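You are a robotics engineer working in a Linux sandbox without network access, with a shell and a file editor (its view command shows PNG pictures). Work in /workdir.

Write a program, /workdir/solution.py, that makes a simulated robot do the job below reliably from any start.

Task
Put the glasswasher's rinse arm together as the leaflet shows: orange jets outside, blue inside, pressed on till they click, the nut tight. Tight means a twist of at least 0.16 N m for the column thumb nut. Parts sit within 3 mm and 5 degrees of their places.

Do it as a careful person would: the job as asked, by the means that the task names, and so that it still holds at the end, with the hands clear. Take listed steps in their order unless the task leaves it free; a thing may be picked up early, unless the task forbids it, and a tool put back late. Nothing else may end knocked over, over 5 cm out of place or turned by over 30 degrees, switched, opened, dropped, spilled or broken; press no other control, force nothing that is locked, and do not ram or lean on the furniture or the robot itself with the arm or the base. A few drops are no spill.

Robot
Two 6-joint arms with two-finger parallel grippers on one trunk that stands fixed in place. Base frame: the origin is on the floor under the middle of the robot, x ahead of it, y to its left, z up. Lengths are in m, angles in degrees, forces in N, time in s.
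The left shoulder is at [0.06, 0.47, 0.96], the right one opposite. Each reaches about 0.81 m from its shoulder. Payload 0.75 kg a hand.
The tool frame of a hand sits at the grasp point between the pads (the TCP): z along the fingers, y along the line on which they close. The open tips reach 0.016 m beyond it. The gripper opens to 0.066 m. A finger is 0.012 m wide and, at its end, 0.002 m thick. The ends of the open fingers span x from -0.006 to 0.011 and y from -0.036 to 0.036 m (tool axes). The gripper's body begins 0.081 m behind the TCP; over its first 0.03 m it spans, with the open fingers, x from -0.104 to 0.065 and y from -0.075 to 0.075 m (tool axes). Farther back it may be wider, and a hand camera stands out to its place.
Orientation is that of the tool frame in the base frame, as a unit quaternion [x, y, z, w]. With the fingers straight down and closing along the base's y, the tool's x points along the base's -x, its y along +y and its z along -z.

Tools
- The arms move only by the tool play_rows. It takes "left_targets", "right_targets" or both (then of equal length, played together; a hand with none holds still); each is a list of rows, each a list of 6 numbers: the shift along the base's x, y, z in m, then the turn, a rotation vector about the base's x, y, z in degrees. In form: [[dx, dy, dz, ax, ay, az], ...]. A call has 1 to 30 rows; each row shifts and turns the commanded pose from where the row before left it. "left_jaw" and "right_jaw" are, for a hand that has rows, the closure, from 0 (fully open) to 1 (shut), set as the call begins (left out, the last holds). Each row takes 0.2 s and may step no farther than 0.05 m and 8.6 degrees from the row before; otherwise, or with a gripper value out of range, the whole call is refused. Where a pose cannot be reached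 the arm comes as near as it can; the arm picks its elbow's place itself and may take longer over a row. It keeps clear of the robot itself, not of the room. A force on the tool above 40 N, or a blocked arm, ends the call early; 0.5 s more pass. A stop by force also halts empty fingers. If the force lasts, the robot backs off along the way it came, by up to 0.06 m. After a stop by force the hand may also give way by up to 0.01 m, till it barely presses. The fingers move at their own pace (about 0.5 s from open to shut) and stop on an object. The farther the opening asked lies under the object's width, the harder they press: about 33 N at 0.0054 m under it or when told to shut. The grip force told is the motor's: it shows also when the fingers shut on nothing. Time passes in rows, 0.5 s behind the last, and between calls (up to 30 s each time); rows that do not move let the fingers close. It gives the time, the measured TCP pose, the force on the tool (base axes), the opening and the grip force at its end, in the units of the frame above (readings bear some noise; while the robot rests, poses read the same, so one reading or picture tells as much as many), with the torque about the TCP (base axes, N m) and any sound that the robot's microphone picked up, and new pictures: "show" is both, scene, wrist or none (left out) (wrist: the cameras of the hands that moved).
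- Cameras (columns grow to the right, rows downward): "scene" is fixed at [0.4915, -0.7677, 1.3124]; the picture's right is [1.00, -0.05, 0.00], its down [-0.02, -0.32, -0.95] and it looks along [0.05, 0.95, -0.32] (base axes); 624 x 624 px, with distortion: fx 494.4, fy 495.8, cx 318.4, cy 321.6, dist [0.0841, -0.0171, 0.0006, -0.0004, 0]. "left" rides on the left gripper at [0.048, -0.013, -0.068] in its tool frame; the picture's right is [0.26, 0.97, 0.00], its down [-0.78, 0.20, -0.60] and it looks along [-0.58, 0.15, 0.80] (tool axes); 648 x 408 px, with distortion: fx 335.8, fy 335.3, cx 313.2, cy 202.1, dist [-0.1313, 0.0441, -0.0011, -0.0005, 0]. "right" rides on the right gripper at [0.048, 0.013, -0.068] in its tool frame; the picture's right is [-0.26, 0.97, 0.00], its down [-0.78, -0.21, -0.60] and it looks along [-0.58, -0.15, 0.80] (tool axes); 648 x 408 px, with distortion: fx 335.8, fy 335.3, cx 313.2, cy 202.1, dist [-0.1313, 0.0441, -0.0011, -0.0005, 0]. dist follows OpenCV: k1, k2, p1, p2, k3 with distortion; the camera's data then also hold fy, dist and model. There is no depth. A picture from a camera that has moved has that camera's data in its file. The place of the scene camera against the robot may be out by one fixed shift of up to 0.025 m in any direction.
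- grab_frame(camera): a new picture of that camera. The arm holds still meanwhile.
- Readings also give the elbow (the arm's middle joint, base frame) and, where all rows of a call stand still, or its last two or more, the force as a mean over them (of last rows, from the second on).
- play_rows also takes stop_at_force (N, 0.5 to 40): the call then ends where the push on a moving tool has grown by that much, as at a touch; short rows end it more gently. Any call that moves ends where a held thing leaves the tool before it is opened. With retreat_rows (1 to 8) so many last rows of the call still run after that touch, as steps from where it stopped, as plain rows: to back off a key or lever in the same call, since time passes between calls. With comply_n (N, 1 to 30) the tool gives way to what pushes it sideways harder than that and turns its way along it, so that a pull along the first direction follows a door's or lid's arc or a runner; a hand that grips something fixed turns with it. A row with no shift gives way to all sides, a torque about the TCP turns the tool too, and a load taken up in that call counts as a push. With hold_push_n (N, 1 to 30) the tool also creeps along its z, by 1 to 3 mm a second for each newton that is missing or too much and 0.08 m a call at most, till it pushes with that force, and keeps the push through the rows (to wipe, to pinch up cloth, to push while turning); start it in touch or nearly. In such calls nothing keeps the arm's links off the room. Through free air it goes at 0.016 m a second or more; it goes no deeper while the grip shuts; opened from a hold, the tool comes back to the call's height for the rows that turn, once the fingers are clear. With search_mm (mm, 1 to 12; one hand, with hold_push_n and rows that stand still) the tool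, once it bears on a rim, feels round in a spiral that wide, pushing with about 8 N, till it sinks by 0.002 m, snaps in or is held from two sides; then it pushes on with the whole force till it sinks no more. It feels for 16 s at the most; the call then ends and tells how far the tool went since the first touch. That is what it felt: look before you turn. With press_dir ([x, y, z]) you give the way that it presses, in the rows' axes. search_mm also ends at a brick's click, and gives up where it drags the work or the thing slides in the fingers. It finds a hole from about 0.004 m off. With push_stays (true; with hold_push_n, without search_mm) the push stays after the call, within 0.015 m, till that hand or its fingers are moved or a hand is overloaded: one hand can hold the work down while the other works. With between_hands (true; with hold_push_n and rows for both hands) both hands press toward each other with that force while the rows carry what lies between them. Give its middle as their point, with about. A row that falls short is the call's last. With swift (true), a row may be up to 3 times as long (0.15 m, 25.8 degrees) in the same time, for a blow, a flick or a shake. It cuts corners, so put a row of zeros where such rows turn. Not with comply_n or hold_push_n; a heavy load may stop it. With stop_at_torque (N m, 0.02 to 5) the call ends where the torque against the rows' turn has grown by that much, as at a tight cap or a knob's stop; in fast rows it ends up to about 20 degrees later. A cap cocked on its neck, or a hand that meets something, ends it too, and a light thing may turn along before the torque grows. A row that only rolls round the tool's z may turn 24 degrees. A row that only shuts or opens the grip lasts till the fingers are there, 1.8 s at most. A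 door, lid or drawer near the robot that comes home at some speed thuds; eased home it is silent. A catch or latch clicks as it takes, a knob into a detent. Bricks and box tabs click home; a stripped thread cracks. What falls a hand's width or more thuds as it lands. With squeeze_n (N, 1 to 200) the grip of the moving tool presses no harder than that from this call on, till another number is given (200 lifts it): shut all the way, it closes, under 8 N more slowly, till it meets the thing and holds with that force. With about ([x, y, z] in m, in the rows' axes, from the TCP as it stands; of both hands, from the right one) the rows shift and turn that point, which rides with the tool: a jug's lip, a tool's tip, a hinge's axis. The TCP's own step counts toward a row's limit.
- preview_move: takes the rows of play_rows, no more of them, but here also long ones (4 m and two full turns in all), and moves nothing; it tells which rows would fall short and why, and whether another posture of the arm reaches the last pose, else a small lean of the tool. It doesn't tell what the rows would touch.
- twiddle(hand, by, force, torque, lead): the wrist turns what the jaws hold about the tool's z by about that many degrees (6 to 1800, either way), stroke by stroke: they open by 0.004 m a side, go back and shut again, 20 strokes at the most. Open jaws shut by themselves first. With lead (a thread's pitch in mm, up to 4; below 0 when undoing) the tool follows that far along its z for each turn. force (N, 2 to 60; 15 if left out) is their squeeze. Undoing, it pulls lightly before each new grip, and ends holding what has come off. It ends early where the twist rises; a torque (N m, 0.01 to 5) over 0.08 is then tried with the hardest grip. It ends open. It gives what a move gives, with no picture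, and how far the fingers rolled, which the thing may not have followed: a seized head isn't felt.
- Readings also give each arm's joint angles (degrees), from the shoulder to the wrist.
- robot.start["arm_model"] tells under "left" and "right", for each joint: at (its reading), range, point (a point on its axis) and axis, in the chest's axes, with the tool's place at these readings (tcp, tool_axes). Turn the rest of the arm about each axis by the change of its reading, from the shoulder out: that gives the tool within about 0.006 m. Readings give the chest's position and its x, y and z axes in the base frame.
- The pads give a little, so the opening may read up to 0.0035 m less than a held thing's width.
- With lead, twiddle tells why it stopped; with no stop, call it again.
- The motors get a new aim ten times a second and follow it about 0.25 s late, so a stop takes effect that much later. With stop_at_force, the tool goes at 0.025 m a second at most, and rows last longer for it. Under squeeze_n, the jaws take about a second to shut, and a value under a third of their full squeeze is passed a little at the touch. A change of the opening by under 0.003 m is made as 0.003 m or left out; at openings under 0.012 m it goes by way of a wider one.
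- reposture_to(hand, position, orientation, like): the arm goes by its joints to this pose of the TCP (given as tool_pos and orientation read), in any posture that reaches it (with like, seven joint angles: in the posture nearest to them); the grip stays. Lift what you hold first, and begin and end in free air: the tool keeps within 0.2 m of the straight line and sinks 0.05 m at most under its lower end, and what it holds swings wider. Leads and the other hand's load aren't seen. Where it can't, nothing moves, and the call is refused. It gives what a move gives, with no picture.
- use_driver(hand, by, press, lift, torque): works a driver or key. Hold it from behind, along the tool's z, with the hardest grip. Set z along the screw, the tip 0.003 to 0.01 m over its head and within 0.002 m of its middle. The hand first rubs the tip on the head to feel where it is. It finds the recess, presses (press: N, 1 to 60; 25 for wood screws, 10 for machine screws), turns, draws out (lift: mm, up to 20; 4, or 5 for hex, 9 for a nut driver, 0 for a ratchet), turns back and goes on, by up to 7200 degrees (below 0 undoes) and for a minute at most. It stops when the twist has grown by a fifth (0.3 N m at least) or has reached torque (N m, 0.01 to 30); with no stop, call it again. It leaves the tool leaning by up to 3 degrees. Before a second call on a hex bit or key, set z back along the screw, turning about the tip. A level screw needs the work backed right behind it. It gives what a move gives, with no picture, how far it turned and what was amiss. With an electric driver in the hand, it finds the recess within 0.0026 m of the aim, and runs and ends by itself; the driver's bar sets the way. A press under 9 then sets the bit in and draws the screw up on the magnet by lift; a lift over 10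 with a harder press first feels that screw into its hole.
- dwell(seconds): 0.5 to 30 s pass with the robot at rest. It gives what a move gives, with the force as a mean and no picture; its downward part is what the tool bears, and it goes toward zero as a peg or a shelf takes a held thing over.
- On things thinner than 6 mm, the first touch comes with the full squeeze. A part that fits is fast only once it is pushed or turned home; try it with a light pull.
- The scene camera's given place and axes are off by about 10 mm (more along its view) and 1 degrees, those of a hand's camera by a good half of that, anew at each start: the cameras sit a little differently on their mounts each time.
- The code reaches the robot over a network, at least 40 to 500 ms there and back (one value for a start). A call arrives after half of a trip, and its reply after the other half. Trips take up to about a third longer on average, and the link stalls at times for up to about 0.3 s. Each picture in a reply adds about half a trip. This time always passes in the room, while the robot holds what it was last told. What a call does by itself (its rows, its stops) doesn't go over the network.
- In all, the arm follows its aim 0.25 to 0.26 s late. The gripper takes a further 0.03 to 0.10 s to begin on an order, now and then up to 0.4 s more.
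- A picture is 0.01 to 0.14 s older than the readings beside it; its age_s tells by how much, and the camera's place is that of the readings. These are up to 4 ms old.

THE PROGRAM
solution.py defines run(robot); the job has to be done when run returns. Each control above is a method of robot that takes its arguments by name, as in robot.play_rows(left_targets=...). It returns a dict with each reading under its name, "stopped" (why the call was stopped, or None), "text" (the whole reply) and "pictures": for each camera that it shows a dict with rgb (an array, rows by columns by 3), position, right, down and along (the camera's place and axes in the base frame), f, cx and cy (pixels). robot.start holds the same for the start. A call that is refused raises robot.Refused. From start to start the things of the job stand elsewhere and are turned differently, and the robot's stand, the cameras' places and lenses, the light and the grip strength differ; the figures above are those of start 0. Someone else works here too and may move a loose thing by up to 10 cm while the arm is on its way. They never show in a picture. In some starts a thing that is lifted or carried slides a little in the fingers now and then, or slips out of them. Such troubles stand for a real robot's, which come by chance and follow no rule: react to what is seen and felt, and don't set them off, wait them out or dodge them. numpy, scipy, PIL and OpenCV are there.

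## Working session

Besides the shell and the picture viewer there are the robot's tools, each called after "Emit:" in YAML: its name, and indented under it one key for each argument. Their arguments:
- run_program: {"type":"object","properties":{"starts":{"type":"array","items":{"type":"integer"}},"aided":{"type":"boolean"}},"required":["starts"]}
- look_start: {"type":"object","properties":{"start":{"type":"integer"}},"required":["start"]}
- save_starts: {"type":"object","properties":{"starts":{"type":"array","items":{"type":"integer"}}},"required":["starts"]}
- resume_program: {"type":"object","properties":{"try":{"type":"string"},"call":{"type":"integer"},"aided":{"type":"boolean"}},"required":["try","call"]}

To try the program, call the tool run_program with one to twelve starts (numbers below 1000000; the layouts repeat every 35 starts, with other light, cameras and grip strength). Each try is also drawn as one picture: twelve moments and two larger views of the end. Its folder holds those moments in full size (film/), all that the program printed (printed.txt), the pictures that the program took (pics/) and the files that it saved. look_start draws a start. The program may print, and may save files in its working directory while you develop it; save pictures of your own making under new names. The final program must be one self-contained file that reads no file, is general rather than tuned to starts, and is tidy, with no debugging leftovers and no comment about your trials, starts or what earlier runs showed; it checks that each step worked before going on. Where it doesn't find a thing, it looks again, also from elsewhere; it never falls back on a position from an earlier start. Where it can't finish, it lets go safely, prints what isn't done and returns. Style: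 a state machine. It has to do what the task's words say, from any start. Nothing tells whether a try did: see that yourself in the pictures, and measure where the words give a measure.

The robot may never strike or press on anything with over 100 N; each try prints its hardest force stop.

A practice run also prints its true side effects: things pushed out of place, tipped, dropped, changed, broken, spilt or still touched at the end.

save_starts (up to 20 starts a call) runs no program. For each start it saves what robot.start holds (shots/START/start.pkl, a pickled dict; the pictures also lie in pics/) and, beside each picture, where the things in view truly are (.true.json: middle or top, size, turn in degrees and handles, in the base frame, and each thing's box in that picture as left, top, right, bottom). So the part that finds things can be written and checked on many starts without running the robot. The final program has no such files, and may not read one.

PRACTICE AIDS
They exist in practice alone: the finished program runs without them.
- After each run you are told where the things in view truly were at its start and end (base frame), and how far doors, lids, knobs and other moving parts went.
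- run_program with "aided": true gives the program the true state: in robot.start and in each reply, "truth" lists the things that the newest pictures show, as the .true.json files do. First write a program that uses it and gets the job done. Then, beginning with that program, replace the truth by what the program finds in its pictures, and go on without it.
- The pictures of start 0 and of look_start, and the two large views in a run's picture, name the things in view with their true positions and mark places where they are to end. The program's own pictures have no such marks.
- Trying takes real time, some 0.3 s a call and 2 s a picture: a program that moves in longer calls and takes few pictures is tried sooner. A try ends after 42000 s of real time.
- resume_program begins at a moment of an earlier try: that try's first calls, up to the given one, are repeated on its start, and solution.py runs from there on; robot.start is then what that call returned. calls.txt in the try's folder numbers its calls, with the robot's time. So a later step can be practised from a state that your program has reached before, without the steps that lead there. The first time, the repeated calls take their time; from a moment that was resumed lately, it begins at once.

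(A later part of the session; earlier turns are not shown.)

Emit:
run_program:
  starts: [800,801,802,803,804,805,806,807,808,809,810,811]

```text
start 800: the program ran to its end; ended at 643 s after 391 calls; force stops 0; side effects: none; picture: runs/035_start800/film.png
truly, at the start (base frame, m): rinse column middle [0.415, 0.117, 0.96], turned -64.0 degrees; bearing ring middle [0.4, 0.265, 0.918], turned -90.0 degrees; rinse arm middle [0.548, 0.14, 0.925], turned -90.0 degrees; thrust collar middle [0.606, 0.022, 0.912], turned -103.0 degrees; rinse jet middle [0.52, -0.097, 0.92], turned 141.0 degrees; rinse jet middle [0.485, 0.298, 0.92], turned 133.0 degrees; rinse jet middle [0.392, -0.148, 0.92], turned -123.0 degrees; rinse jet middle [0.366, 0.358, 0.92], turned -69.0 degrees; column thumb nut middle [0.453, -0.178, 0.907], turned -21.0 degrees; rinse parts board middle [0.47, 0.14, 0.909], turned -90.0 degrees
truly, at the end (base frame, m): rinse column middle [0.415, 0.117, 0.96], turned -64.0 degrees; bearing ring middle [0.415, 0.116, 0.954], turned -134.0 degrees; rinse arm middle [0.415, 0.116, 0.973], turned 28.0 degrees; thrust collar middle [0.416, 0.117, 0.991], turned -37.0 degrees; rinse jet middle [0.304, 0.057, 0.988], turned -165.0 degrees; rinse jet middle [0.472, 0.147, 0.988], turned 78.0 degrees; rinse jet middle [0.357, 0.086, 0.988], turned 142.0 degrees; rinse jet middle [0.525, 0.175, 0.988], turned 69.0 degrees; column thumb nut middle [0.415, 0.117, 1.004], turned 15.0 degrees; teal t-shirt middle [0.398, 0.584, 0.932], its own corners (two of the hem, then the upper outer ends) [[0.319, 0.579, 0.901], [0.391, 0.589, 0.901], [0.448, 0.486, 0.901], [0.343, 0.661, 0.901]], the middle of its top edge [0.482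, 0.562, 0.905], 20% lying open; bench brush middle [0.55, 0.52, 0.907], turned -82.0 degrees; cupping bowl middle [0.58, 0.71, 0.931], turned -90.0 degrees; rinse parts board middle [0.47, 0.14, 0.909], turned -90.0 degrees
truly, parts that move: grinder crank turns from 0 (shut) to 360 (open) degrees: -0 at the start, -0 to -0 on the way, -0 at the end; print key slides from 0 (shut) to 3 (open) mm: -0 at the start, -0 to -0 on the way, -0 at the end
The rinse arm is put together.

start 801: the program ran to its end; ended at 885 s after 456 calls; force stops 0; side effects: none; picture: runs/035_start801/film.png
truly, at the start (base frame, m): rinse column middle [0.38, 0.15, 0.96], turned 180.0 degrees; bearing ring middle [0.337, 0.352, 0.915], turned 52.0 degrees; rinse arm middle [0.548, 0.14, 0.925], turned -90.0 degrees; thrust collar middle [0.608, 0.082, 0.911], turned -61.0 degrees; rinse jet middle [0.449, -0.195, 0.908], turned 64.0 degrees; rinse jet middle [0.483, 0.296, 0.92], turned -154.0 degrees; rinse jet middle [0.505, -0.169, 0.908], turned -36.0 degrees; rinse jet middle [0.591, 0.256, 0.92], turned -96.0 degrees; column thumb nut middle [0.518, -0.109, 0.919], turned -122.0 degrees; teal t-shirt middle [0.398, 0.584, 0.932], its own corners (two of the hem, then the upper outer ends) [[0.319, 0.579, 0.901], [0.391, 0.589, 0.901], [0.448, 0.486, 0.901], [0.343, 0.661, 0.901]], the middle of its top edge [0.482, 0.562, 0.905], 20% lying open; folded teal t-shirt middle [0.386, 0.866, 0.952], turned -90.0 degrees; folded teal t-shirt middle [0.392, 0.86, 0.931], turned -89.0 degrees; folded teal t-shirt middle [0.395, 0.864, 0.91], turned -91.0 degrees; cupping bowl middle [0.58, 0.71, 0.931], turned -90.0 degrees; bench brush middle [0.55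, 0.52, 0.907], turned -82.0 degrees; cupping bowl middle [0.58, 0.815, 0.931], turned -90.0 degrees
truly, at the end (base frame, m): rinse column middle [0.404, 0.15, 0.96], turned 180.0 degrees; rinse arm middle [0.404, 0.149, 0.973], turned -143.0 degrees; rinse jet middle [0.303, 0.075, 0.988], turned -168.0 degrees; rinse jet middle [0.351, 0.111, 0.988], turned -144.0 degrees; rinse jet middle [0.456, 0.188, 0.988], turned 82.0 degrees; rinse jet middle [0.504, 0.224, 0.988], turned 82.0 degrees; column thumb nut middle [0.404, 0.15, 1.004], turned -115.0 degrees; teal t-shirt middle [0.398, 0.584, 0.932], its own corners (two of the hem, then the upper outer ends) [[0.319, 0.579, 0.901], [0.391, 0.589, 0.901], [0.448, 0.486, 0.901], [0.343, 0.661, 0.901]], the middle of its top edge [0.482, 0.562, 0.905], 20% lying open; bench brush middle [0.55, 0.52, 0.907], turned -82.0 degrees; cupping bowl middle [0.58, 0.71, 0.931], turned -90.0 degrees
truly, parts that move: grinder crank turns from 0 (shut) to 360 (open) degrees: -0 at the start, -0 to -0 on the way, -0 at the end; print key slides from 0 (shut) to 3 (open) mm: -0 at the start, -0 to -0 on the way, -0 at the end
The rinse arm is put together.

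start 802: the program ran to its end; ended at 683 s after 399 calls; force stops 0; side effects: none; picture: runs/035_start802/film.png
truly, at the start (base frame, m): rinse column middle [0.325, 0.13, 0.958], turned -152.0 degrees; bearing ring middle [0.334, 0.336, 0.914], turned -102.0 degrees; rinse arm middle [0.532, 0.241, 0.925], turned -93.0 degrees; thrust collar middle [0.458, 0.144, 0.917], turned 124.0 degrees; rinse jet middle [0.357, -0.14, 0.92], turned 138.0 degrees; rinse jet middle [0.468, 0.262, 0.92], turned 165.0 degrees; rinse jet middle [0.434, -0.137, 0.92], turned 91.0 degrees; rinse jet middle [0.449, 0.385, 0.92], turned 157.0 degrees; column thumb nut middle [0.41, -0.046, 0.919], turned 99.0 degrees; teal t-shirt middle [0.398, 0.584, 0.932], its own corners (two of the hem, then the upper outer ends) [[0.319, 0.58, 0.901], [0.391, 0.589, 0.901], [0.447, 0.486, 0.901], [0.343, 0.661, 0.901]], the middle of its top edge [0.482, 0.562, 0.905], 20% lying open; folded teal t-shirt middle [0.385, 0.866, 0.952], turned -90.0 degrees; folded teal t-shirt middle [0.392, 0.86, 0.931], turned -89.0 degrees; folded teal t-shirt middle [0.395, 0.865, 0.91], turned -91.0 degrees; rinse parts board middle [0.47, 0.14, 0.909], turned -90.0 degrees; cupping bowl middle [0.58, 0.71, 0.931], turned -90.0 degrees; bench brush middle [0.55, 0.52, 0.907], turned -82.0 degrees
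truly, at the end (base frame, m): rinse column middle [0.4, 0.087, 0.96], turned -149.0 degrees; bearing ring middle [0.4, 0.086, 0.954], turned -49.0 degrees; rinse arm middle [0.4, 0.087, 0.973], turned -49.0 degrees; thrust collar middle [0.4, 0.087, 0.991], turned 120.0 degrees; rinse jet middle [0.318, 0.182, 0.988], turned -140.0 degrees; rinse jet middle [0.442, 0.038, 0.988], turned 88.0 degrees; rinse jet middle [0.358, 0.136, 0.988], turned -91.0 degrees; rinse jet middle [0.482, -0.008, 0.988], turned 146.0 degrees; column thumb nut middle [0.4, 0.087, 1.004], turned -136.0 degrees; teal t-shirt middle [0.398, 0.584, 0.932], its own corners (two of the hem, then the upper outer ends) [[0.319, 0.58, 0.901], [0.391, 0.589, 0.901], [0.447, 0.486, 0.901], [0.343, 0.661, 0.901]], the middle of its top edge [0.482, 0.562, 0.905], 20% lying open; bench brush middle [0.55, 0.52, 0.907], turned -82.0 degrees; cupping bowl middle [0.58, 0.71, 0.931], turned -90.0 degrees
truly, parts that move: grinder crank turns from 0 (shut) to 360 (open) degrees: -0 at the start, -0 to -0 on the way, -0 at the end; print key slides from 0 (shut) to 3 (open) mm: -0 at the start, -0 to -0 on the way, -0 at the end
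The rinse arm is put together.

start 803: the program ran to its end; ended at 631 s after 366 calls; force stops 0; side effects: none; picture: runs/035_start803/film.png
truly, at the start (base frame, m): rinse column middle [0.43, 0.14, 0.96], turned -90.0 degrees; bearing ring middle [0.543, 0.372, 0.918], turned 24.0 degrees; rinse arm middle [0.548, 0.14, 0.925], turned -90.0 degrees; thrust collar middle [0.332, -0.069, 0.911], turned 129.0 degrees; rinse jet middle [0.352, -0.005, 0.92], turned 158.0 degrees; rinse jet middle [0.463, 0.255, 0.92], turned 161.0 degrees; rinse jet middle [0.426, -0.054, 0.92], turned -128.0 degrees; rinse jet middle [0.486, 0.386, 0.92], turned 129.0 degrees; column thumb nut middle [0.531, -0.08, 0.919], turned 172.0 degrees; rinse parts board middle [0.47, 0.14, 0.909], turned -90.0 degrees; cup of grounds middle [0.67, 0.33, 0.933], turned -90.0 degrees; roasted bean jar middle [0.71, 0.2, 0.95], turned -90.0 degrees
truly, at the end (base frame, m): rinse column middle [0.43, 0.14, 0.96], turned -90.0 degrees; rinse arm middle [0.43, 0.139, 0.973], turned -60.0 degrees; thrust collar middle [0.43, 0.14, 0.991], turned -173.0 degrees; rinse jet middle [0.492, 0.031, 0.988], turned -152.0 degrees; rinse jet middle [0.463, 0.083, 0.988], turned -167.0 degrees; rinse jet middle [0.398, 0.196, 0.988], turned 33.0 degrees; rinse jet middle [0.368, 0.248, 0.988], turned -153.0 degrees; column thumb nut middle [0.43, 0.14, 1.004], turned 14.0 degrees; teal t-shirt middle [0.398, 0.584, 0.932], its own corners (two of the hem, then the upper outer ends) [[0.319, 0.579, 0.901], [0.391, 0.589, 0.901], [0.448, 0.486, 0.901], [0.343, 0.661, 0.901]], the middle of its top edge [0.482, 0.562, 0.905], 20% lying open; cupping bowl middle [0.58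, 0.71, 0.931], turned -90.0 degrees
truly, parts that move: grinder crank turns from 0 (shut) to 360 (open) degrees: -0 at the start, -0 to -0 on the way, -0 at the end; print key slides from 0 (shut) to 3 (open) mm: -0 at the start, -0 to -0 on the way, -0 at the end
The rinse arm is put together.

start 804: the program ran to its end; ended at 828 s after 474 calls; force stops 0; side effects: none; picture: runs/035_start804/film.png
truly, at the start (base frame, m): rinse column middle [0.48, 0.09, 0.96], turned -90.0 degrees; bearing ring middle [0.421, -0.025, 0.918], turned 179.0 degrees; rinse arm middle [0.614, -0.158, 0.925], turned 89.0 degrees; thrust collar middle [0.387, -0.179, 0.913], turned 23.0 degrees; rinse jet middle [0.492, -0.189, 0.92], turned -115.0 degrees; rinse jet middle [0.456, 0.235, 0.92], turned 137.0 degrees; rinse jet middle [0.525, -0.217, 0.908], turned -151.0 degrees; rinse jet middle [0.572, 0.202, 0.92], turned -163.0 degrees; column thumb nut middle [0.486, -0.111, 0.919], turned -161.0 degrees; rinse parts board middle [0.52, 0.09, 0.909], turned -90.0 degrees
truly, at the end (base frame, m): rinse column middle [0.451, 0.127, 0.96], turned -92.0 degrees; bearing ring middle [0.451, 0.127, 0.954], turned 163.0 degrees; rinse arm middle [0.451, 0.127, 0.973], turned 138.0 degrees; thrust collar middle [0.451, 0.127, 0.991], turned -58.0 degrees; rinse jet middle [0.543, 0.043, 0.988], turned -163.0 degrees; rinse jet middle [0.403, 0.171, 0.988], turned -134.0 degrees; rinse jet middle [0.499, 0.083, 0.988], turned -119.0 degrees; rinse jet middle [0.359, 0.211, 0.988], turned 51.0 degrees; column thumb nut middle [0.451, 0.127, 1.004], turned -3.0 degrees; teal t-shirt middle [0.448, 0.534, 0.932], its own corners (two of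 the hem, then the upper outer ends) [[0.369, 0.529, 0.901], [0.441, 0.539, 0.901], [0.498, 0.436, 0.901], [0.393, 0.611, 0.901]], the middle of its top edge [0.532, 0.512, 0.905], 20% lying open; bench brush middle [0.6, 0.47, 0.907], turned -82.0 degrees; folded teal t-shirt middle [0.436, 0.816, 0.952], turned -90.0 degrees; folded teal t-shirt middle [0.442, 0.81, 0.931], turned -89.0 degrees; cupping bowl middle [0.63, 0.66, 0.931], turned -90.0 degrees; folded teal t-shirt middle [0.445, 0.814, 0.91], turned -91.0 degrees
truly, parts that move: print key slides from 0 (shut) to 3 (open) mm: -0 at the start, -0 to -0 on the way, -0 at the end
Setback: the blue jet is not where it was.
The rinse arm is put together.

start 805: the program ran to its end; ended at 784 s after 417 calls; force stops 0; side effects: none; picture: runs/035_start805/film.png
truly, at the start (base frame, m): rinse column middle [0.453, 0.128, 0.96], turned -112.0 degrees; bearing ring middle [0.511, 0.366, 0.918], turned 12.0 degrees; rinse arm middle [0.611, 0.361, 0.927], turned -87.0 degrees; thrust collar middle [0.386, -0.012, 0.913], turned -166.0 degrees; rinse jet middle [0.516, -0.19, 0.908], turned 16.0 degrees; rinse jet middle [0.461, 0.279, 0.92], turned 124.0 degrees; rinse jet middle [0.455, -0.12, 0.92], turned -22.0 degrees; rinse jet middle [0.404, 0.337, 0.92], turned 66.0 degrees; column thumb nut middle [0.471, -0.076, 0.919], turned 46.0 degrees; rinse parts board middle [0.52, 0.14, 0.909], turned -90.0 degrees
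truly, at the end (base frame, m): rinse column middle [0.452, 0.129, 0.96], turned -112.0 degrees; rinse arm middle [0.451, 0.129, 0.973], turned -80.0 degrees; thrust collar middle [0.452, 0.129, 0.991], turned -101.0 degrees; rinse jet middle [0.43, 0.252, 0.988], turned 113.0 degrees; rinse jet middle [0.463, 0.065, 0.988], turned 145.0 degrees; rinse jet middle [0.44, 0.193, 0.988], turned 79.0 degrees; rinse jet middle [0.473, 0.005, 0.988], turned -81.0 degrees; column thumb nut middle [0.452, 0.129, 1.004], turned -136.0 degrees; teal t-shirt middle [0.448, 0.584, 0.932], its own corners (two of the hem, then the upper outer ends) [[0.369, 0.579, 0.901], [0.441, 0.589, 0.901], [0.498, 0.486, 0.901], [0.393, 0.661, 0.901]], the middle of its top edge [0.532, 0.562, 0.905], 20% lying open; bench brush middle [0.6, 0.52, 0.907], turned -82.0 degrees
truly, parts that move: print key slides from 0 (shut) to 3 (open) mm: -0 at the start, -0 to -0 on the way, -0 at the end; grinder crank turns from 0 (shut) to 360 (open) degrees: -0 at the start, -0 to -0 on the way, -0 at the end
Setback: the fingers missed the orange jet.
The rinse arm is put together.

start 806: the program ran to its end; ended at 833 s after 483 calls; force stops 0; side effects: none; picture: runs/035_start806/film.png
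truly, at the start (base frame, m): rinse column middle [0.349, 0.091, 0.96], turned -132.0 degrees; bearing ring middle [0.603, 0.207, 0.915], turned -1.0 degrees; rinse arm middle [0.548, 0.09, 0.925], turned -90.0 degrees; thrust collar middle [0.4, -0.035, 0.917], turned -90.0 degrees; rinse jet middle [0.534, -0.151, 0.92], turned 108.0 degrees; rinse jet middle [0.472, 0.225, 0.92], turned 120.0 degrees; rinse jet middle [0.402, -0.102, 0.92], turned 151.0 degrees; rinse jet middle [0.491, 0.084, 0.92], turned -111.0 degrees; column thumb nut middle [0.451, -0.058, 0.919], turned -96.0 degrees; teal t-shirt middle [0.398, 0.534, 0.932], its own corners (two of the hem, then the upper outer ends) [[0.319, 0.529, 0.901], [0.391, 0.539, 0.901], [0.448, 0.436, 0.901], [0.343, 0.611, 0.901]], the middle of its top edge [0.482, 0.512, 0.905], 20% lying open; folded teal t-shirt middle [0.386, 0.816, 0.952], turned -90.0 degrees; folded teal t-shirt middle [0.392, 0.81, 0.931], turned -89.0 degrees; folded teal t-shirt middle [0.395, 0.814, 0.91], turned -91.0 degrees; rinse parts board middle [0.47, 0.09, 0.909], turned -90.0 degrees; cupping bowl middle [0.58, 0.66, 0.931], turned -90.0 degrees; cupping bowl middle [0.58, 0.765, 0.931], turned -90.0 degrees
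truly, at the end (base frame, m): rinse column middle [0.4, 0.087, 0.96], turned -133.0 degrees; bearing ring middle [0.4, 0.088, 0.954], turned 58.0 degrees; rinse arm middle [0.4, 0.088, 0.973], turned -43.0 degrees; thrust collar middle [0.4, 0.088, 0.991], turned -73.0 degrees; rinse jet middle [0.492, 0.003, 0.988], turned -65.0 degrees; rinse jet middle [0.352, 0.132, 0.988], turned 48.0 degrees; rinse jet middle [0.448, 0.044, 0.988], turned -146.0 degrees; rinse jet middle [0.308, 0.173, 0.988], turned -163.0 degrees; column thumb nut middle [0.4, 0.087, 1.004], turned 47.0 degrees; teal t-shirt middle [0.398, 0.534, 0.932], its own corners (two of the hem, then the upper outer ends) [[0.319, 0.529, 0.901], [0.391, 0.539, 0.901], [0.448, 0.436, 0.901], [0.343, 0.611, 0.901]], the middle of its top edge [0.482, 0.512, 0.905], 20% lying open; bench brush middle [0.55, 0.47, 0.907], turned -82.0 degrees; cupping bowl middle [0.58, 0.66, 0.931], turned -90.0 degrees; folded teal t-shirt middle [0.386, 0.816, 0.952], turned -90.0 degrees; folded teal t-shirt middle [0.392, 0.81, 0.931], turned -89.0 degrees; folded teal t-shirt middle [0.395, 0.814, 0.91], turned -91.0 degrees
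truly, parts that move: grinder crank turns from 0 (shut) to 360 (open) degrees: -0 at the start, -0 to -0 on the way, -0 at the end; print key slides from 0 (shut) to 3 (open) mm: -0 at the start, -0 to -0 on the way, -0 at the end; label printer cover turns from 0 (shut) to 95 (open) degrees: -0 at the start, -0 to -0 on the way, -0 at the end
Setback: the rinse arm is not where it was.
Setback: a jet has not clicked.
The rinse arm is put together.

start 807: the program ran to its end; ended at 846 s after 440 calls; force stops 0; side effects: none; picture: runs/035_start807/film.png
truly, at the start (base frame, m): rinse column middle [0.43, 0.14, 0.96], turned -90.0 degrees; bearing ring middle [0.395, 0.351, 0.918], turned -38.0 degrees; rinse arm middle [0.548, 0.14, 0.925], turned -90.0 degrees; thrust collar middle [0.333, -0.147, 0.912], turned 144.0 degrees; rinse jet middle [0.481, -0.2, 0.908], turned 76.0 degrees; rinse jet middle [0.399, -0.03, 0.92], turned -71.0 degrees; rinse jet middle [0.359, 0.408, 0.92], turned 29.0 degrees; column thumb nut middle [0.437, -0.195, 0.907], turned -110.0 degrees; teal t-shirt middle [0.398, 0.584, 0.932], its own corners (two of the hem, then the upper outer ends) [[0.319, 0.579, 0.901], [0.391, 0.589, 0.901], [0.448, 0.486, 0.901], [0.343, 0.661, 0.901]], the middle of its top edge [0.482, 0.562, 0.905], 20% lying open; folded teal t-shirt middle [0.386, 0.866, 0.952], turned -90.0 degrees; folded teal t-shirt middle [0.392, 0.86, 0.931], turned -89.0 degrees; folded teal t-shirt middle [0.395, 0.864, 0.91], turned -91.0 degrees; rinse parts board middle [0.47, 0.14, 0.909], turned -90.0 degrees; cupping bowl middle [0.58, 0.71, 0.931], turned -90.0 degrees; bench brush middle [0.55, 0.52, 0.907], turned -82.0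 degrees; cupping bowl middle [0.58, 0.815, 0.931], turned -90.0 degrees
truly, at the end (base frame, m): rinse column middle [0.43, 0.14, 0.96], turned -90.0 degrees; bearing ring middle [0.43, 0.14, 0.954], turned -6.0 degrees; rinse arm middle [0.43, 0.14, 0.973], turned -134.0 degrees; thrust collar middle [0.43, 0.14, 0.991], turned 168.0 degrees; rinse jet middle [0.517, 0.23, 0.988], turned -178.0 degrees; rinse jet middle [0.385, 0.093, 0.988], turned -164.0 degrees; rinse jet middle [0.475, 0.187, 0.988], turned -175.0 degrees; rinse jet middle [0.344, 0.049, 0.988], turned 133.0 degrees; column thumb nut middle [0.43, 0.14, 1.004], turned -110.0 degrees; teal t-shirt middle [0.398, 0.584, 0.932], its own corners (two of the hem, then the upper outer ends) [[0.319, 0.579, 0.901], [0.391, 0.589, 0.901], [0.448, 0.486, 0.901], [0.343, 0.661, 0.901]], the middle of its top edge [0.482, 0.562, 0.905], 20% lying open; bench brush middle [0.55, 0.52, 0.907], turned -82.0 degrees; cupping bowl middle [0.58, 0.71, 0.931], turned -90.0 degrees; rinse parts board middle [0.47, 0.14, 0.909], turned -90.0 degrees
truly, parts that move: grinder crank turns from 0 (shut) to 360 (open) degrees: -0 at the start, -0 to -0 on the way, -0 at the end; print key slides from 0 (shut) to 3 (open) mm: -0 at the start, -0 to -0 on the way, -0 at the end
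Setback: the left hand's move ended early (stopped in row 3 (left hand): the held thing left the tool; the commanded pose is now the measured one).
Setback: the orange jet is not where it was.
The rinse arm is put together.

start 808: the program ran to its end; ended at 664 s after 380 calls; force stops 0; side effects: none; picture: runs/035_start808/film.png
truly, at the start (base frame, m): rinse column middle [0.43, 0.14, 0.96], turned -90.0 degrees; rinse arm middle [0.556, 0.161, 0.925], turned -84.0 degrees; thrust collar middle [0.344, -0.026, 0.917], turned 143.0 degrees; rinse jet middle [0.379, -0.131, 0.92], turned -96.0 degrees; rinse jet middle [0.417, 0.255, 0.92], turned -15.0 degrees; rinse jet middle [0.501, -0.174, 0.908], turned -166.0 degrees; column thumb nut middle [0.449, -0.207, 0.907], turned 30.0 degrees; rinse parts board middle [0.47, 0.14, 0.909], turned -90.0 degrees
truly, at the end (base frame, m): rinse column middle [0.43, 0.14, 0.96], turned -91.0 degrees; rinse arm middle [0.429, 0.14, 0.973], turned -151.0 degrees; rinse jet middle [0.32, 0.078, 0.988], turned -134.0 degrees; rinse jet middle [0.486, 0.171, 0.988], turned 94.0 degrees; rinse jet middle [0.373, 0.108, 0.988], turned -87.0 degrees; rinse jet middle [0.538, 0.201, 0.988], turned 51.0 degrees; column thumb nut middle [0.43, 0.14, 1.004], turned -143.0 degrees; teal t-shirt middle [0.398, 0.584, 0.932], its own corners (two of the hem, then the upper outer ends) [[0.319, 0.579, 0.901], [0.391, 0.589, 0.901], [0.448, 0.486, 0.901], [0.343, 0.661, 0.901]], the middle of its top edge [0.482, 0.562, 0.905], 20% lying open; bench brush middle [0.55, 0.52, 0.907], turned -82.0 degrees; cupping bowl middle [0.58, 0.71, 0.931], turned -90.0 degrees
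truly, parts that move: grinder crank turns from 0 (shut) to 360 (open) degrees: -0 at the start, -0 to -0 on the way, -0 at the end; print key slides from 0 (shut) to 3 (open) mm: -0 at the start, -0 to -0 on the way, -0 at the end; label printer cover turns from 0 (shut) to 95 (open) degrees: -0 at the start, -0 to -0 on the way, -0 at the end
Setback: the rinse arm is not where it was.
The rinse arm is put together.

start 809: the program ran to its end; ended at 759 s after 436 calls; force stops 0; side effects: none; picture: runs/035_start809/film.png
truly, at the start (base frame, m): rinse column middle [0.458, 0.146, 0.96], turned -35.0 degrees; rinse arm middle [0.598, 0.14, 0.925], turned -90.0 degrees; thrust collar middle [0.515, 0.025, 0.917], turned -133.0 degrees; rinse jet middle [0.399, -0.164, 0.908], turned 109.0 degrees; rinse jet middle [0.485, 0.269, 0.92], turned 11.0 degrees; rinse jet middle [0.397, -0.112, 0.92], turned 165.0 degrees; rinse jet middle [0.445, 0.286, 0.92], turned 137.0 degrees; column thumb nut middle [0.492, -0.207, 0.907], turned -57.0 degrees; rinse parts board middle [0.52, 0.14, 0.909], turned -90.0 degrees
truly, at the end (base frame, m): rinse column middle [0.458, 0.146, 0.96], turned -35.0 degrees; rinse arm middle [0.458, 0.146, 0.973], turned -151.0 degrees; thrust collar middle [0.458, 0.146, 0.991], turned -104.0 degrees; rinse jet middle [0.515, 0.178, 0.988], turned 3.0 degrees; rinse jet middle [0.567, 0.207, 0.988], turned 128.0 degrees; column thumb nut middle [0.458, 0.146, 1.004], turned 0.0 degrees; teal t-shirt middle [0.448, 0.584, 0.932], its own corners (two of the hem, then the upper outer ends) [[0.369, 0.579, 0.901], [0.441, 0.589, 0.901], [0.498, 0.486, 0.901], [0.393, 0.661, 0.901]], the middle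 of its top edge [0.532, 0.562, 0.905], 20% lying open; bench brush middle [0.6, 0.52, 0.907], turned -82.0 degrees
truly, parts that move: print key slides from 0 (shut) to 3 (open) mm: -0 at the start, -0 to -0 on the way, -0 at the end
Setback: the rinse arm slipped out of the left hand.
Setback: the thumb nut slipped out of the left hand.
The rinse arm is put together.

start 810: the program ran to its end; ended at 647 s after 350 calls; force stops 0; side effects: none; picture: runs/035_start810/film.png
truly, at the start (base frame, m): rinse column middle [0.43, 0.09, 0.96], turned -90.0 degrees; bearing ring middle [0.485, 0.313, 0.918], turned 42.0 degrees; rinse arm middle [0.548, 0.09, 0.925], turned -90.0 degrees; thrust collar middle [0.557, -0.128, 0.917], turned -21.0 degrees; rinse jet middle [0.445, 0.248, 0.92], turned -176.0 degrees; rinse jet middle [0.378, 0.298, 0.92], turned -167.0 degrees; column thumb nut middle [0.5, -0.128, 0.919], turned -21.0 degrees; rinse parts board middle [0.47, 0.09, 0.909], turned -90.0 degrees; sample pouch middle [0.62, -0.73, 0.906]
truly, at the end (base frame, m): rinse column middle [0.429, 0.091, 0.96], turned -91.0 degrees; rinse arm middle [0.429, 0.091, 0.973], turned -134.0 degrees; rinse jet middle [0.342, 0.001, 0.988], turned -119.0 degrees; rinse jet middle [0.474, 0.138, 0.988], turned 137.0 degrees; rinse jet middle [0.384, 0.044, 0.988], turned -135.0 degrees; rinse jet middle [0.515, 0.181, 0.988], turned 58.0 degrees; column thumb nut middle [0.429, 0.091, 1.004], turned -178.0 degrees; teal t-shirt middle [0.398, 0.534, 0.932], its own corners (two of the hem, then the upper outer ends) [[0.319, 0.529, 0.901], [0.391, 0.539, 0.901], [0.448, 0.436, 0.901], [0.343, 0.611, 0.901]], the middle of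 its top edge [0.482, 0.512, 0.905], 20% lying open; bench brush middle [0.55, 0.47, 0.907], turned -82.0 degrees; cupping bowl middle [0.58, 0.66, 0.931], turned -90.0 degrees; folded teal t-shirt middle [0.386, 0.816, 0.952], turned -90.0 degrees; folded teal t-shirt middle [0.392, 0.81, 0.931], turned -89.0 degrees; folded teal t-shirt middle [0.395, 0.814, 0.91], turned -91.0 degrees
truly, parts that move: grinder crank turns from 0 (shut) to 360 (open) degrees: -0 at the start, -0 to -0 on the way, -0 at the end; print key slides from 0 (shut) to 3 (open) mm: -0 at the start, -0 to -0 on the way, -0 at the end; label printer cover turns from 0 (shut) to 95 (open) degrees: -0 at the start, -0 to -0 on the way, -0 at the end
The rinse arm is put together.

start 811: the program ran to its end; ended at 713 s after 398 calls; force stops 0; side effects: none; picture: runs/035_start811/film.png
truly, at the start (base frame, m): rinse column middle [0.349, 0.135, 0.96], turned -114.0 degrees; bearing ring middle [0.361, 0.015, 0.918], turned 97.0 degrees; rinse arm middle [0.592, 0.133, 0.925], turned 93.0 degrees; thrust collar middle [0.536, -0.132, 0.917], turned 26.0 degrees; rinse jet middle [0.494, -0.083, 0.92], turned -144.0 degrees; rinse jet middle [0.464, 0.305, 0.92], turned 109.0 degrees; rinse jet middle [0.478, -0.001, 0.92], turned 149.0 degrees; column thumb nut middle [0.399, -0.165, 0.91], turned -59.0 degrees; rinse parts board middle [0.47, 0.14, 0.909], turned -90.0 degrees
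truly, at the end (base frame, m): rinse column middle [0.406, 0.133, 0.96], turned -116.0 degrees; rinse arm middle [0.406, 0.133, 0.973], turned 42.0 degrees; thrust collar middle [0.406, 0.132, 0.991], turned 66.0 degrees; rinse jet middle [0.499, 0.217, 0.988], turned 54.0 degrees; rinse jet middle [0.455, 0.176, 0.988], turned 151.0 degrees; rinse jet middle [0.358, 0.089, 0.988], turned -149.0 degrees; column thumb nut middle [0.406, 0.133, 1.004], turned -42.0 degrees; teal t-shirt middle [0.398, 0.584, 0.932], its own corners (two of the hem, then the upper outer ends) [[0.319, 0.579, 0.901], [0.391, 0.589, 0.901], [0.448, 0.486, 0.901], [0.343, 0.661, 0.901]], the middle of its top edge [0.482, 0.562, 0.905], 20% lying open; bench brush middle [0.55, 0.52, 0.907], turned -82.0 degrees; cupping bowl middle [0.58, 0.71, 0.931], turned -90.0 degrees
truly, parts that move: grinder crank turns from 0 (shut) to 360 (open) degrees: -0 at the start, -0 to -0 on the way, -0 at the end; print key slides from 0 (shut) to 3 (open) mm: -0 at the start, -0 to -0 on the way, -0 at the end; label printer cover turns from 0 (shut) to 95 (open) degrees: -0 at the start, -0 to -0 on the way, -0 at the end
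Setback: the rinse arm caught on the stud.
The rinse arm is put together.
```

```bash
cd /workdir && cmp solution.py final_035.py && echo same; cat dev/ends.py; ls runs/035_start809 runs/035_start809/film; ls runs/035_start809/pics | tail -12; tail -30 runs/035_start809/calls.txt | cut -c1-220
```

```text
same
"""ends.py RUN [first count back]: last hand-camera picture of each try -> dev/ends.png"""
import sys,glob,os,cv2,numpy as np
run=sys.argv[1]; a=int(sys.argv[2]) if len(sys.argv)>2 else 0; n=int(sys.argv[3]) if len(sys.argv)>3 else 6; back=int(sys.argv[4]) if len(sys.argv)>4 else 1
ims=[]
for d in sorted(glob.glob(f'/workdir/runs/{run}_*'))[a:a+n]:
    ps=sorted([p for p in glob.glob(d+'/pics/*.png') if 'scene' not in p],key=lambda p:int(os.path.basename(p).split('_')[0]))
    im=cv2.imread(ps[-back]); t=os.path.basename(d)+' '+os.path.basename(ps[-back])
    cv2.putText(im,t,(4,18),0,0.6,(0,0,0),4); cv2.putText(im,t,(4,18),0,0.6,(255,255,255),1); ims.append(im)
while len(ims)%2: ims.append(np.zeros_like(ims[0]))
cv2.imwrite(sys.argv[5] if len(sys.argv)>5 else '/workdir/dev/ends.png',np.vstack([np.hstack(ims[i:i+2]) for i in range(0,len(ims),2)]))
runs/035_start809:
calls.txt
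film
film.png
pics
printed.txt
solution.py

runs/035_start809/film:
00_0s.png
01_25s.png
02_74s.png
03_118s.png
04_152s.png
05_193s.png
06_239s.png
07_296s.png
08_371s.png
09_511s.png
10_630s.png
11_759s.png
403_left.json
403_left.png
430_left.json
430_left.png
452_left.json
452_left.png
480_left.json
480_left.png
481_left.json
481_left.png
482_left.json
482_left.png
407 721.3 s play_rows
408 722.6 s play_rows
409 723.6 s play_rows
410 724.6 s play_rows
411 725.7 s play_rows
412 726.7 s play_rows
413 728.1 s play_rows
414 729.1 s play_rows
415 730.2 s play_rows
416 731.2 s play_rows
417 732.2 s play_rows
418 733.2 s play_rows
419 734.2 s play_rows
420 735.2 s play_rows
421 736.4 s play_rows
422 737.4 s play_rows
423 738.4 s play_rows
424 739.4 s play_rows
425 740.4 s play_rows
426 741.4 s play_rows
427 742.5 s play_rows
428 743.5 s play_rows
429 744.5 s play_rows
430 745.3 s play_rows
431 746.3 s play_rows
432 747.5 s play_rows
433 749.1 s play_rows
434 751.7 s play_rows
435 754.1 s play_rows
436 759.0 s play_rows
```

View /workdir/runs/035_start809/film.png

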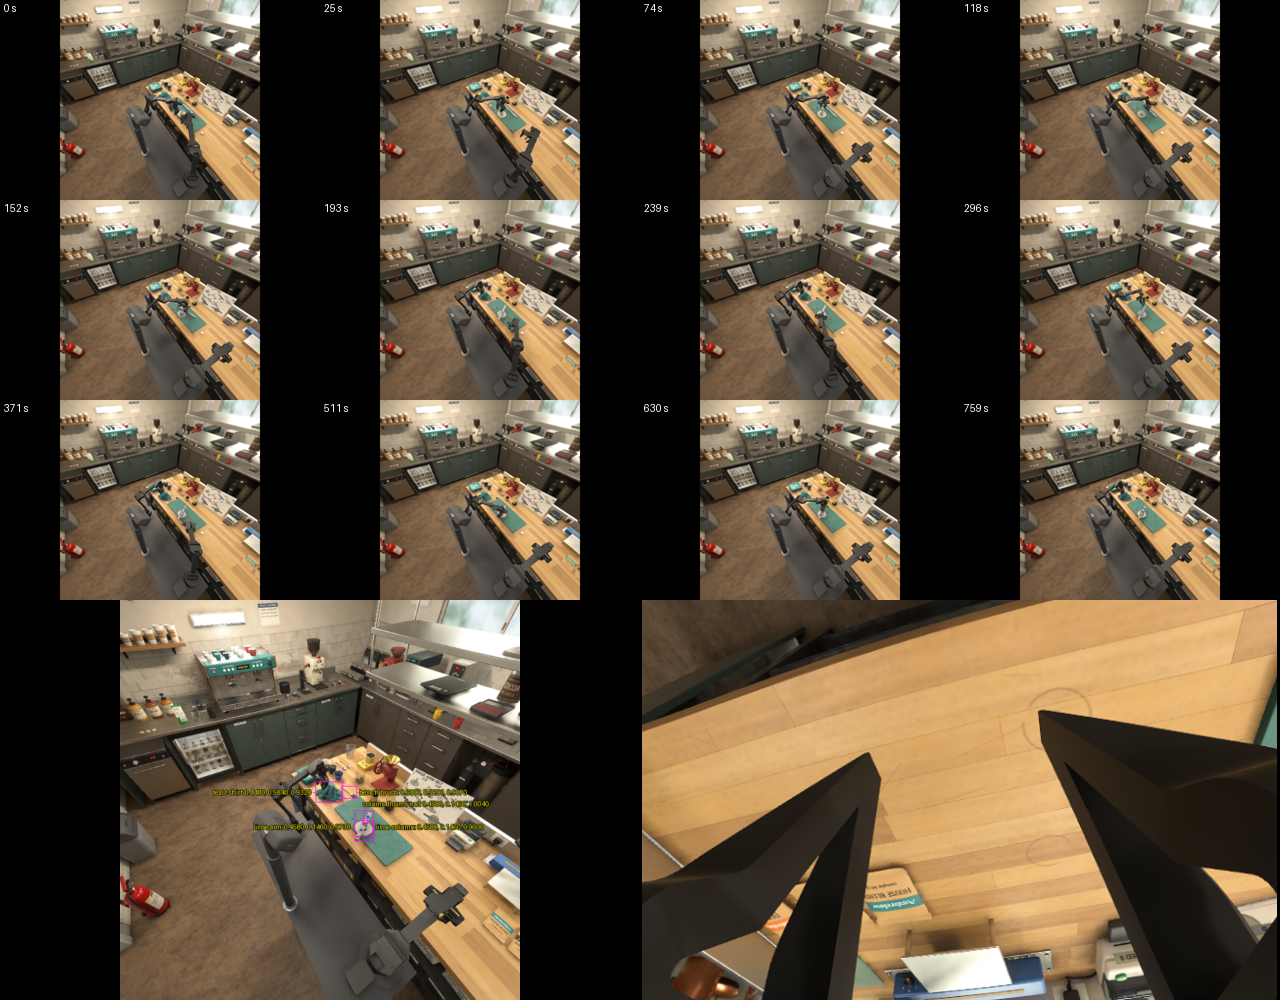

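```bash
cd /workdir/dev && python ends.py 035 0 6 1 /workdir/dev/e035a.png && python ends.py 035 6 6 1 /workdir/dev/e035b.png; ls /workdir/runs/035_start809/pics | grep png | tr '\n' ' '; echo; ls /workdir/runs/035_start811/pics | grep png | tr '\n' ' '
```

```text
000_left.png 000_right.png 000_scene.png 003_left.png 003_right.png 004_left.png 004_right.png 006_left.png 006_right.png 007_left.png 007_right.png 009_left.png 009_right.png 010_left.png 010_right.png 012_left.png 012_right.png 013_left.png 013_right.png 017_left.png 018_left.png 020_left.png 027_left.png 028_left.png 045_left.png 048_left.png 049_left.png 064_left.png 065_left.png 071_left.png 075_left.png 084_left.png 085_left.png 098_left.png 100_right.png 102_right.png 110_right.png 111_right.png 117_right.png 119_right.png 121_right.png 127_right.png 129_right.png 140_right.png 155_right.png 159_left.png 160_left.png 171_left.png 174_left.png 183_left.png 184_left.png 186_left.png 191_left.png 192_left.png 207_left.png 210_right.png 211_right.png 219_right.png 221_right.png 226_right.png 228_left.png 230_left.png 238_left.png 239_left.png 254_left.png 256_right.png 264_left.png 280_left.png 281_left.png 283_left.png 285_left.png 296_left.png 297_left.png 306_left.png 308_right.png 309_right.png 317_right.png 318_right.png 324_right.png 326_left.png 327_left.png 332_left.png 338_left.png 339_left.png 346_left.png 347_left.png 363_left.png 377_left.png 392_left.png 403_left.png 430_left.png 452_left.png 480_left.png 481_left.png 482_left.png 
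000_left.png 000_right.png 000_scene.png 003_left.png 003_right.png 004_left.png 004_right.png 006_left.png 006_right.png 007_left.png 007_right.png 009_left.png 009_right.png 010_left.png 010_right.png 012_left.png 012_right.png 013_left.png 013_right.png 017_left.png 018_left.png 030_left.png 031_left.png 032_left.png 034_left.png 040_left.png 041_left.png 056_left.png 057_left.png 059_left.png 065_left.png 067_left.png 082_left.png 105_left.png 108_right.png 109_right.png 115_right.png 116_right.png 130_right.png 132_left.png 133_left.png 143_left.png 144_left.png 161_left.png 162_left.png 163_left.png 171_left.png 172_left.png 190_left.png 191_left.png 193_left.png 201_left.png 202_left.png 219_left.png 222_right.png 232_left.png 247_left.png 248_left.png 251_right.png 252_right.png 261_right.png 263_right.png 268_right.png 270_left.png 271_left.png 281_left.png 282_left.png 291_left.png 294_right.png 295_right.png 303_right.png 304_right.png 310_right.png 312_left.png 313_left.png 321_left.png 322_left.png 333_left.png 344_left.png 353_left.png 362_left.png 374_left.png 397_left.png 423_left.png 441_left.png 442_left.png 444_left.png 
```

View /workdir/dev/e035a.png

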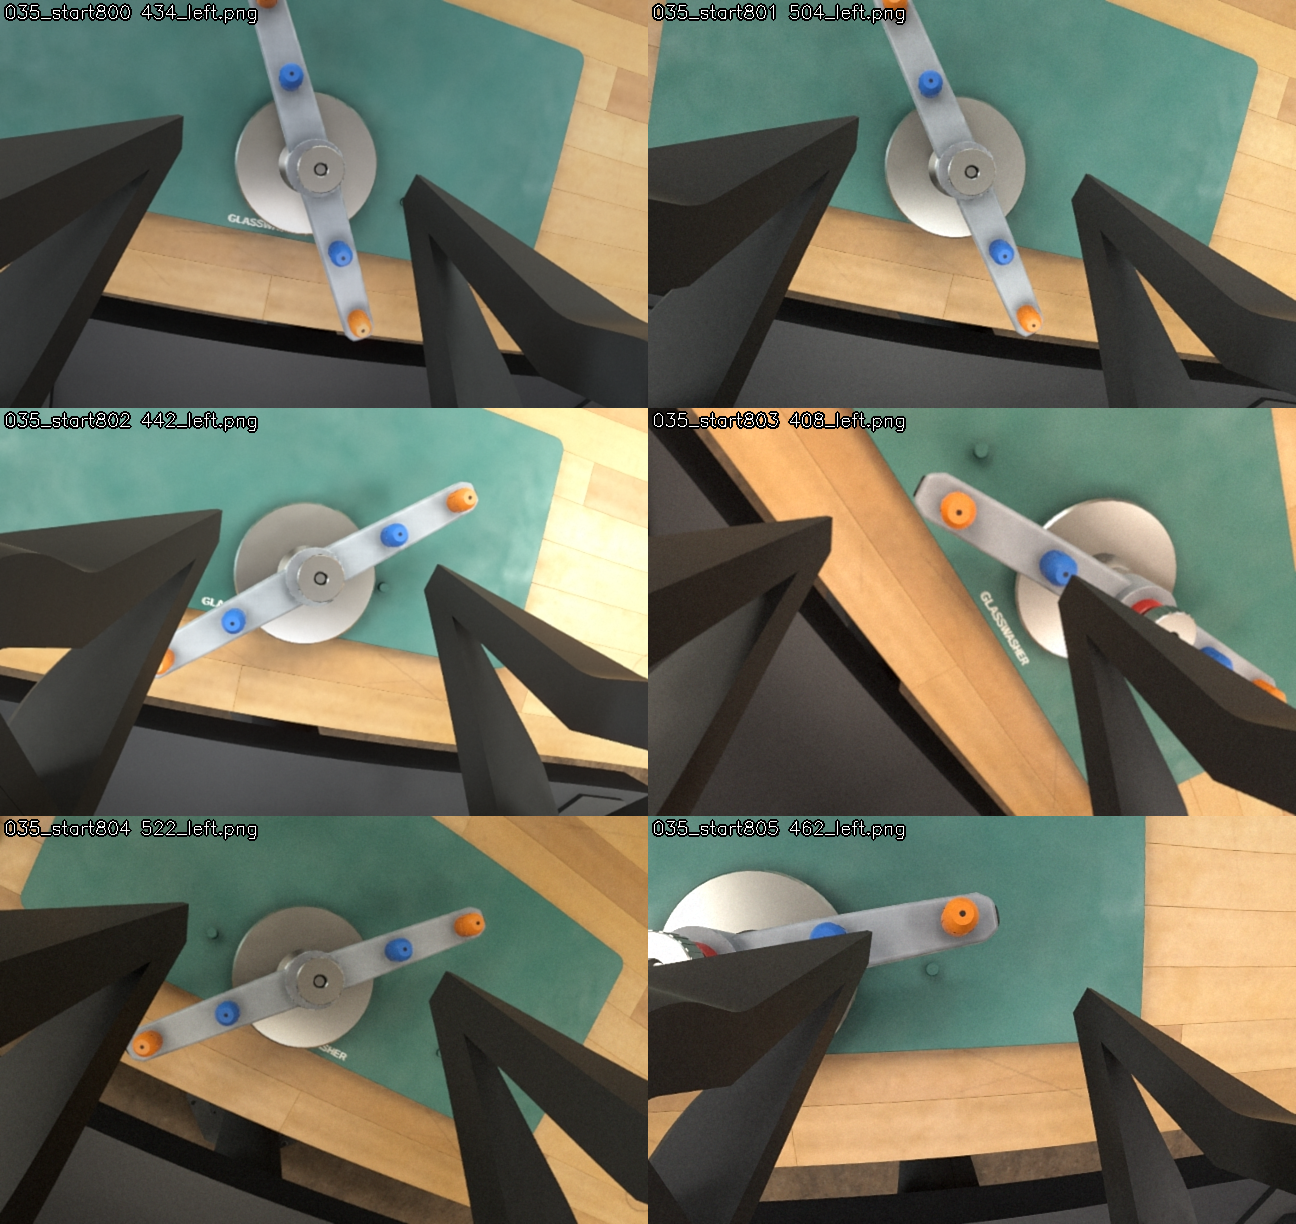

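View /workdir/dev/e035b.png

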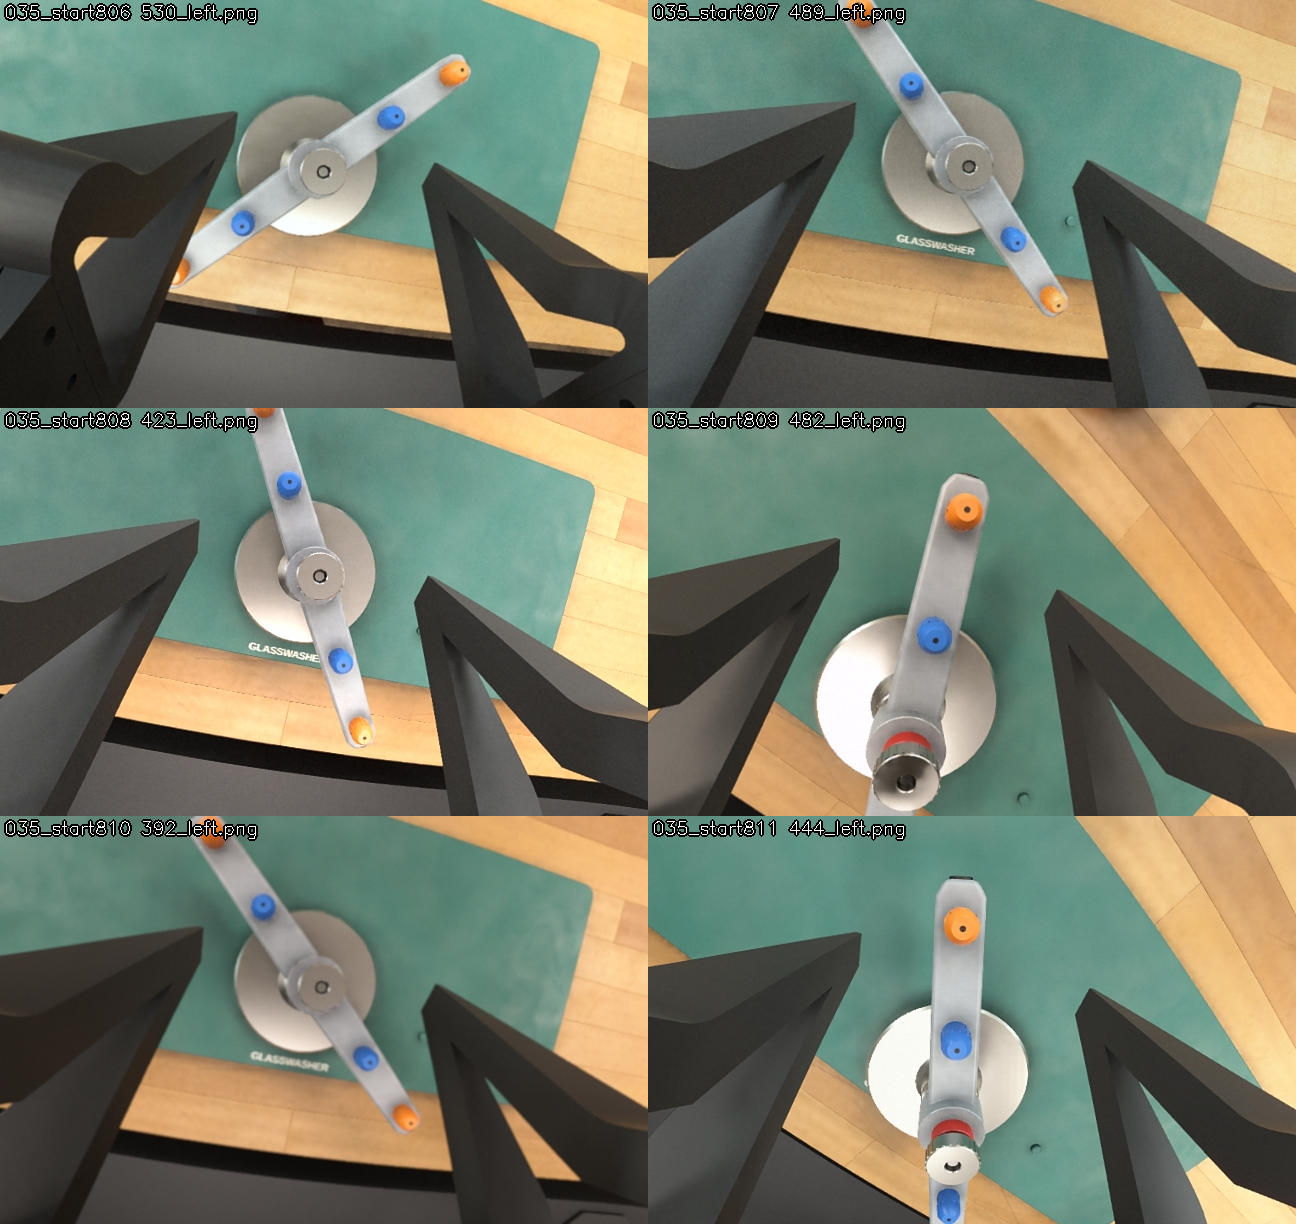

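```bash
cd /workdir/runs && python -c "
import cv2,numpy as np
ps=['035_start809/pics/480_left.png','035_start809/pics/481_left.png','035_start811/pics/441_left.png','035_start811/pics/442_left.png']
ims=[]
for p in ps:
    im=cv2.imread(p); cv2.putText(im,p,(4,18),0,0.6,(0,0,0),4); cv2.putText(im,p,(4,18),0,0.6,(255,255,255),1); ims.append(im)
cv2.imwrite('/workdir/dev/e035c.png',np.vstack([np.hstack(ims[:2]),np.hstack(ims[2:])]))
"; for d in 035_*; do echo "== $d"; cat $d/printed.txt; done
```

```text
== 035_start800
The rinse arm is put together.
== 035_start801
The rinse arm is put together.
== 035_start802
The rinse arm is put together.
== 035_start803
The rinse arm is put together.
== 035_start804
Setback: the blue jet is not where it was.
The rinse arm is put together.
== 035_start805
Setback: the fingers missed the orange jet.
The rinse arm is put together.
== 035_start806
Setback: the rinse arm is not where it was.
Setback: a jet has not clicked.
The rinse arm is put together.
== 035_start807
Setback: the left hand's move ended early (stopped in row 3 (left hand): the held thing left the tool; the commanded pose is now the measured one).
Setback: the orange jet is not where it was.
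The rinse arm is put together.
== 035_start808
Setback: the rinse arm is not where it was.
The rinse arm is put together.
== 035_start809
Setback: the rinse arm slipped out of the left hand.
Setback: the thumb nut slipped out of the left hand.
The rinse arm is put together.
== 035_start810
The rinse arm is put together.
== 035_start811
Setback: the rinse arm caught on the stud.
The rinse arm is put together.
```

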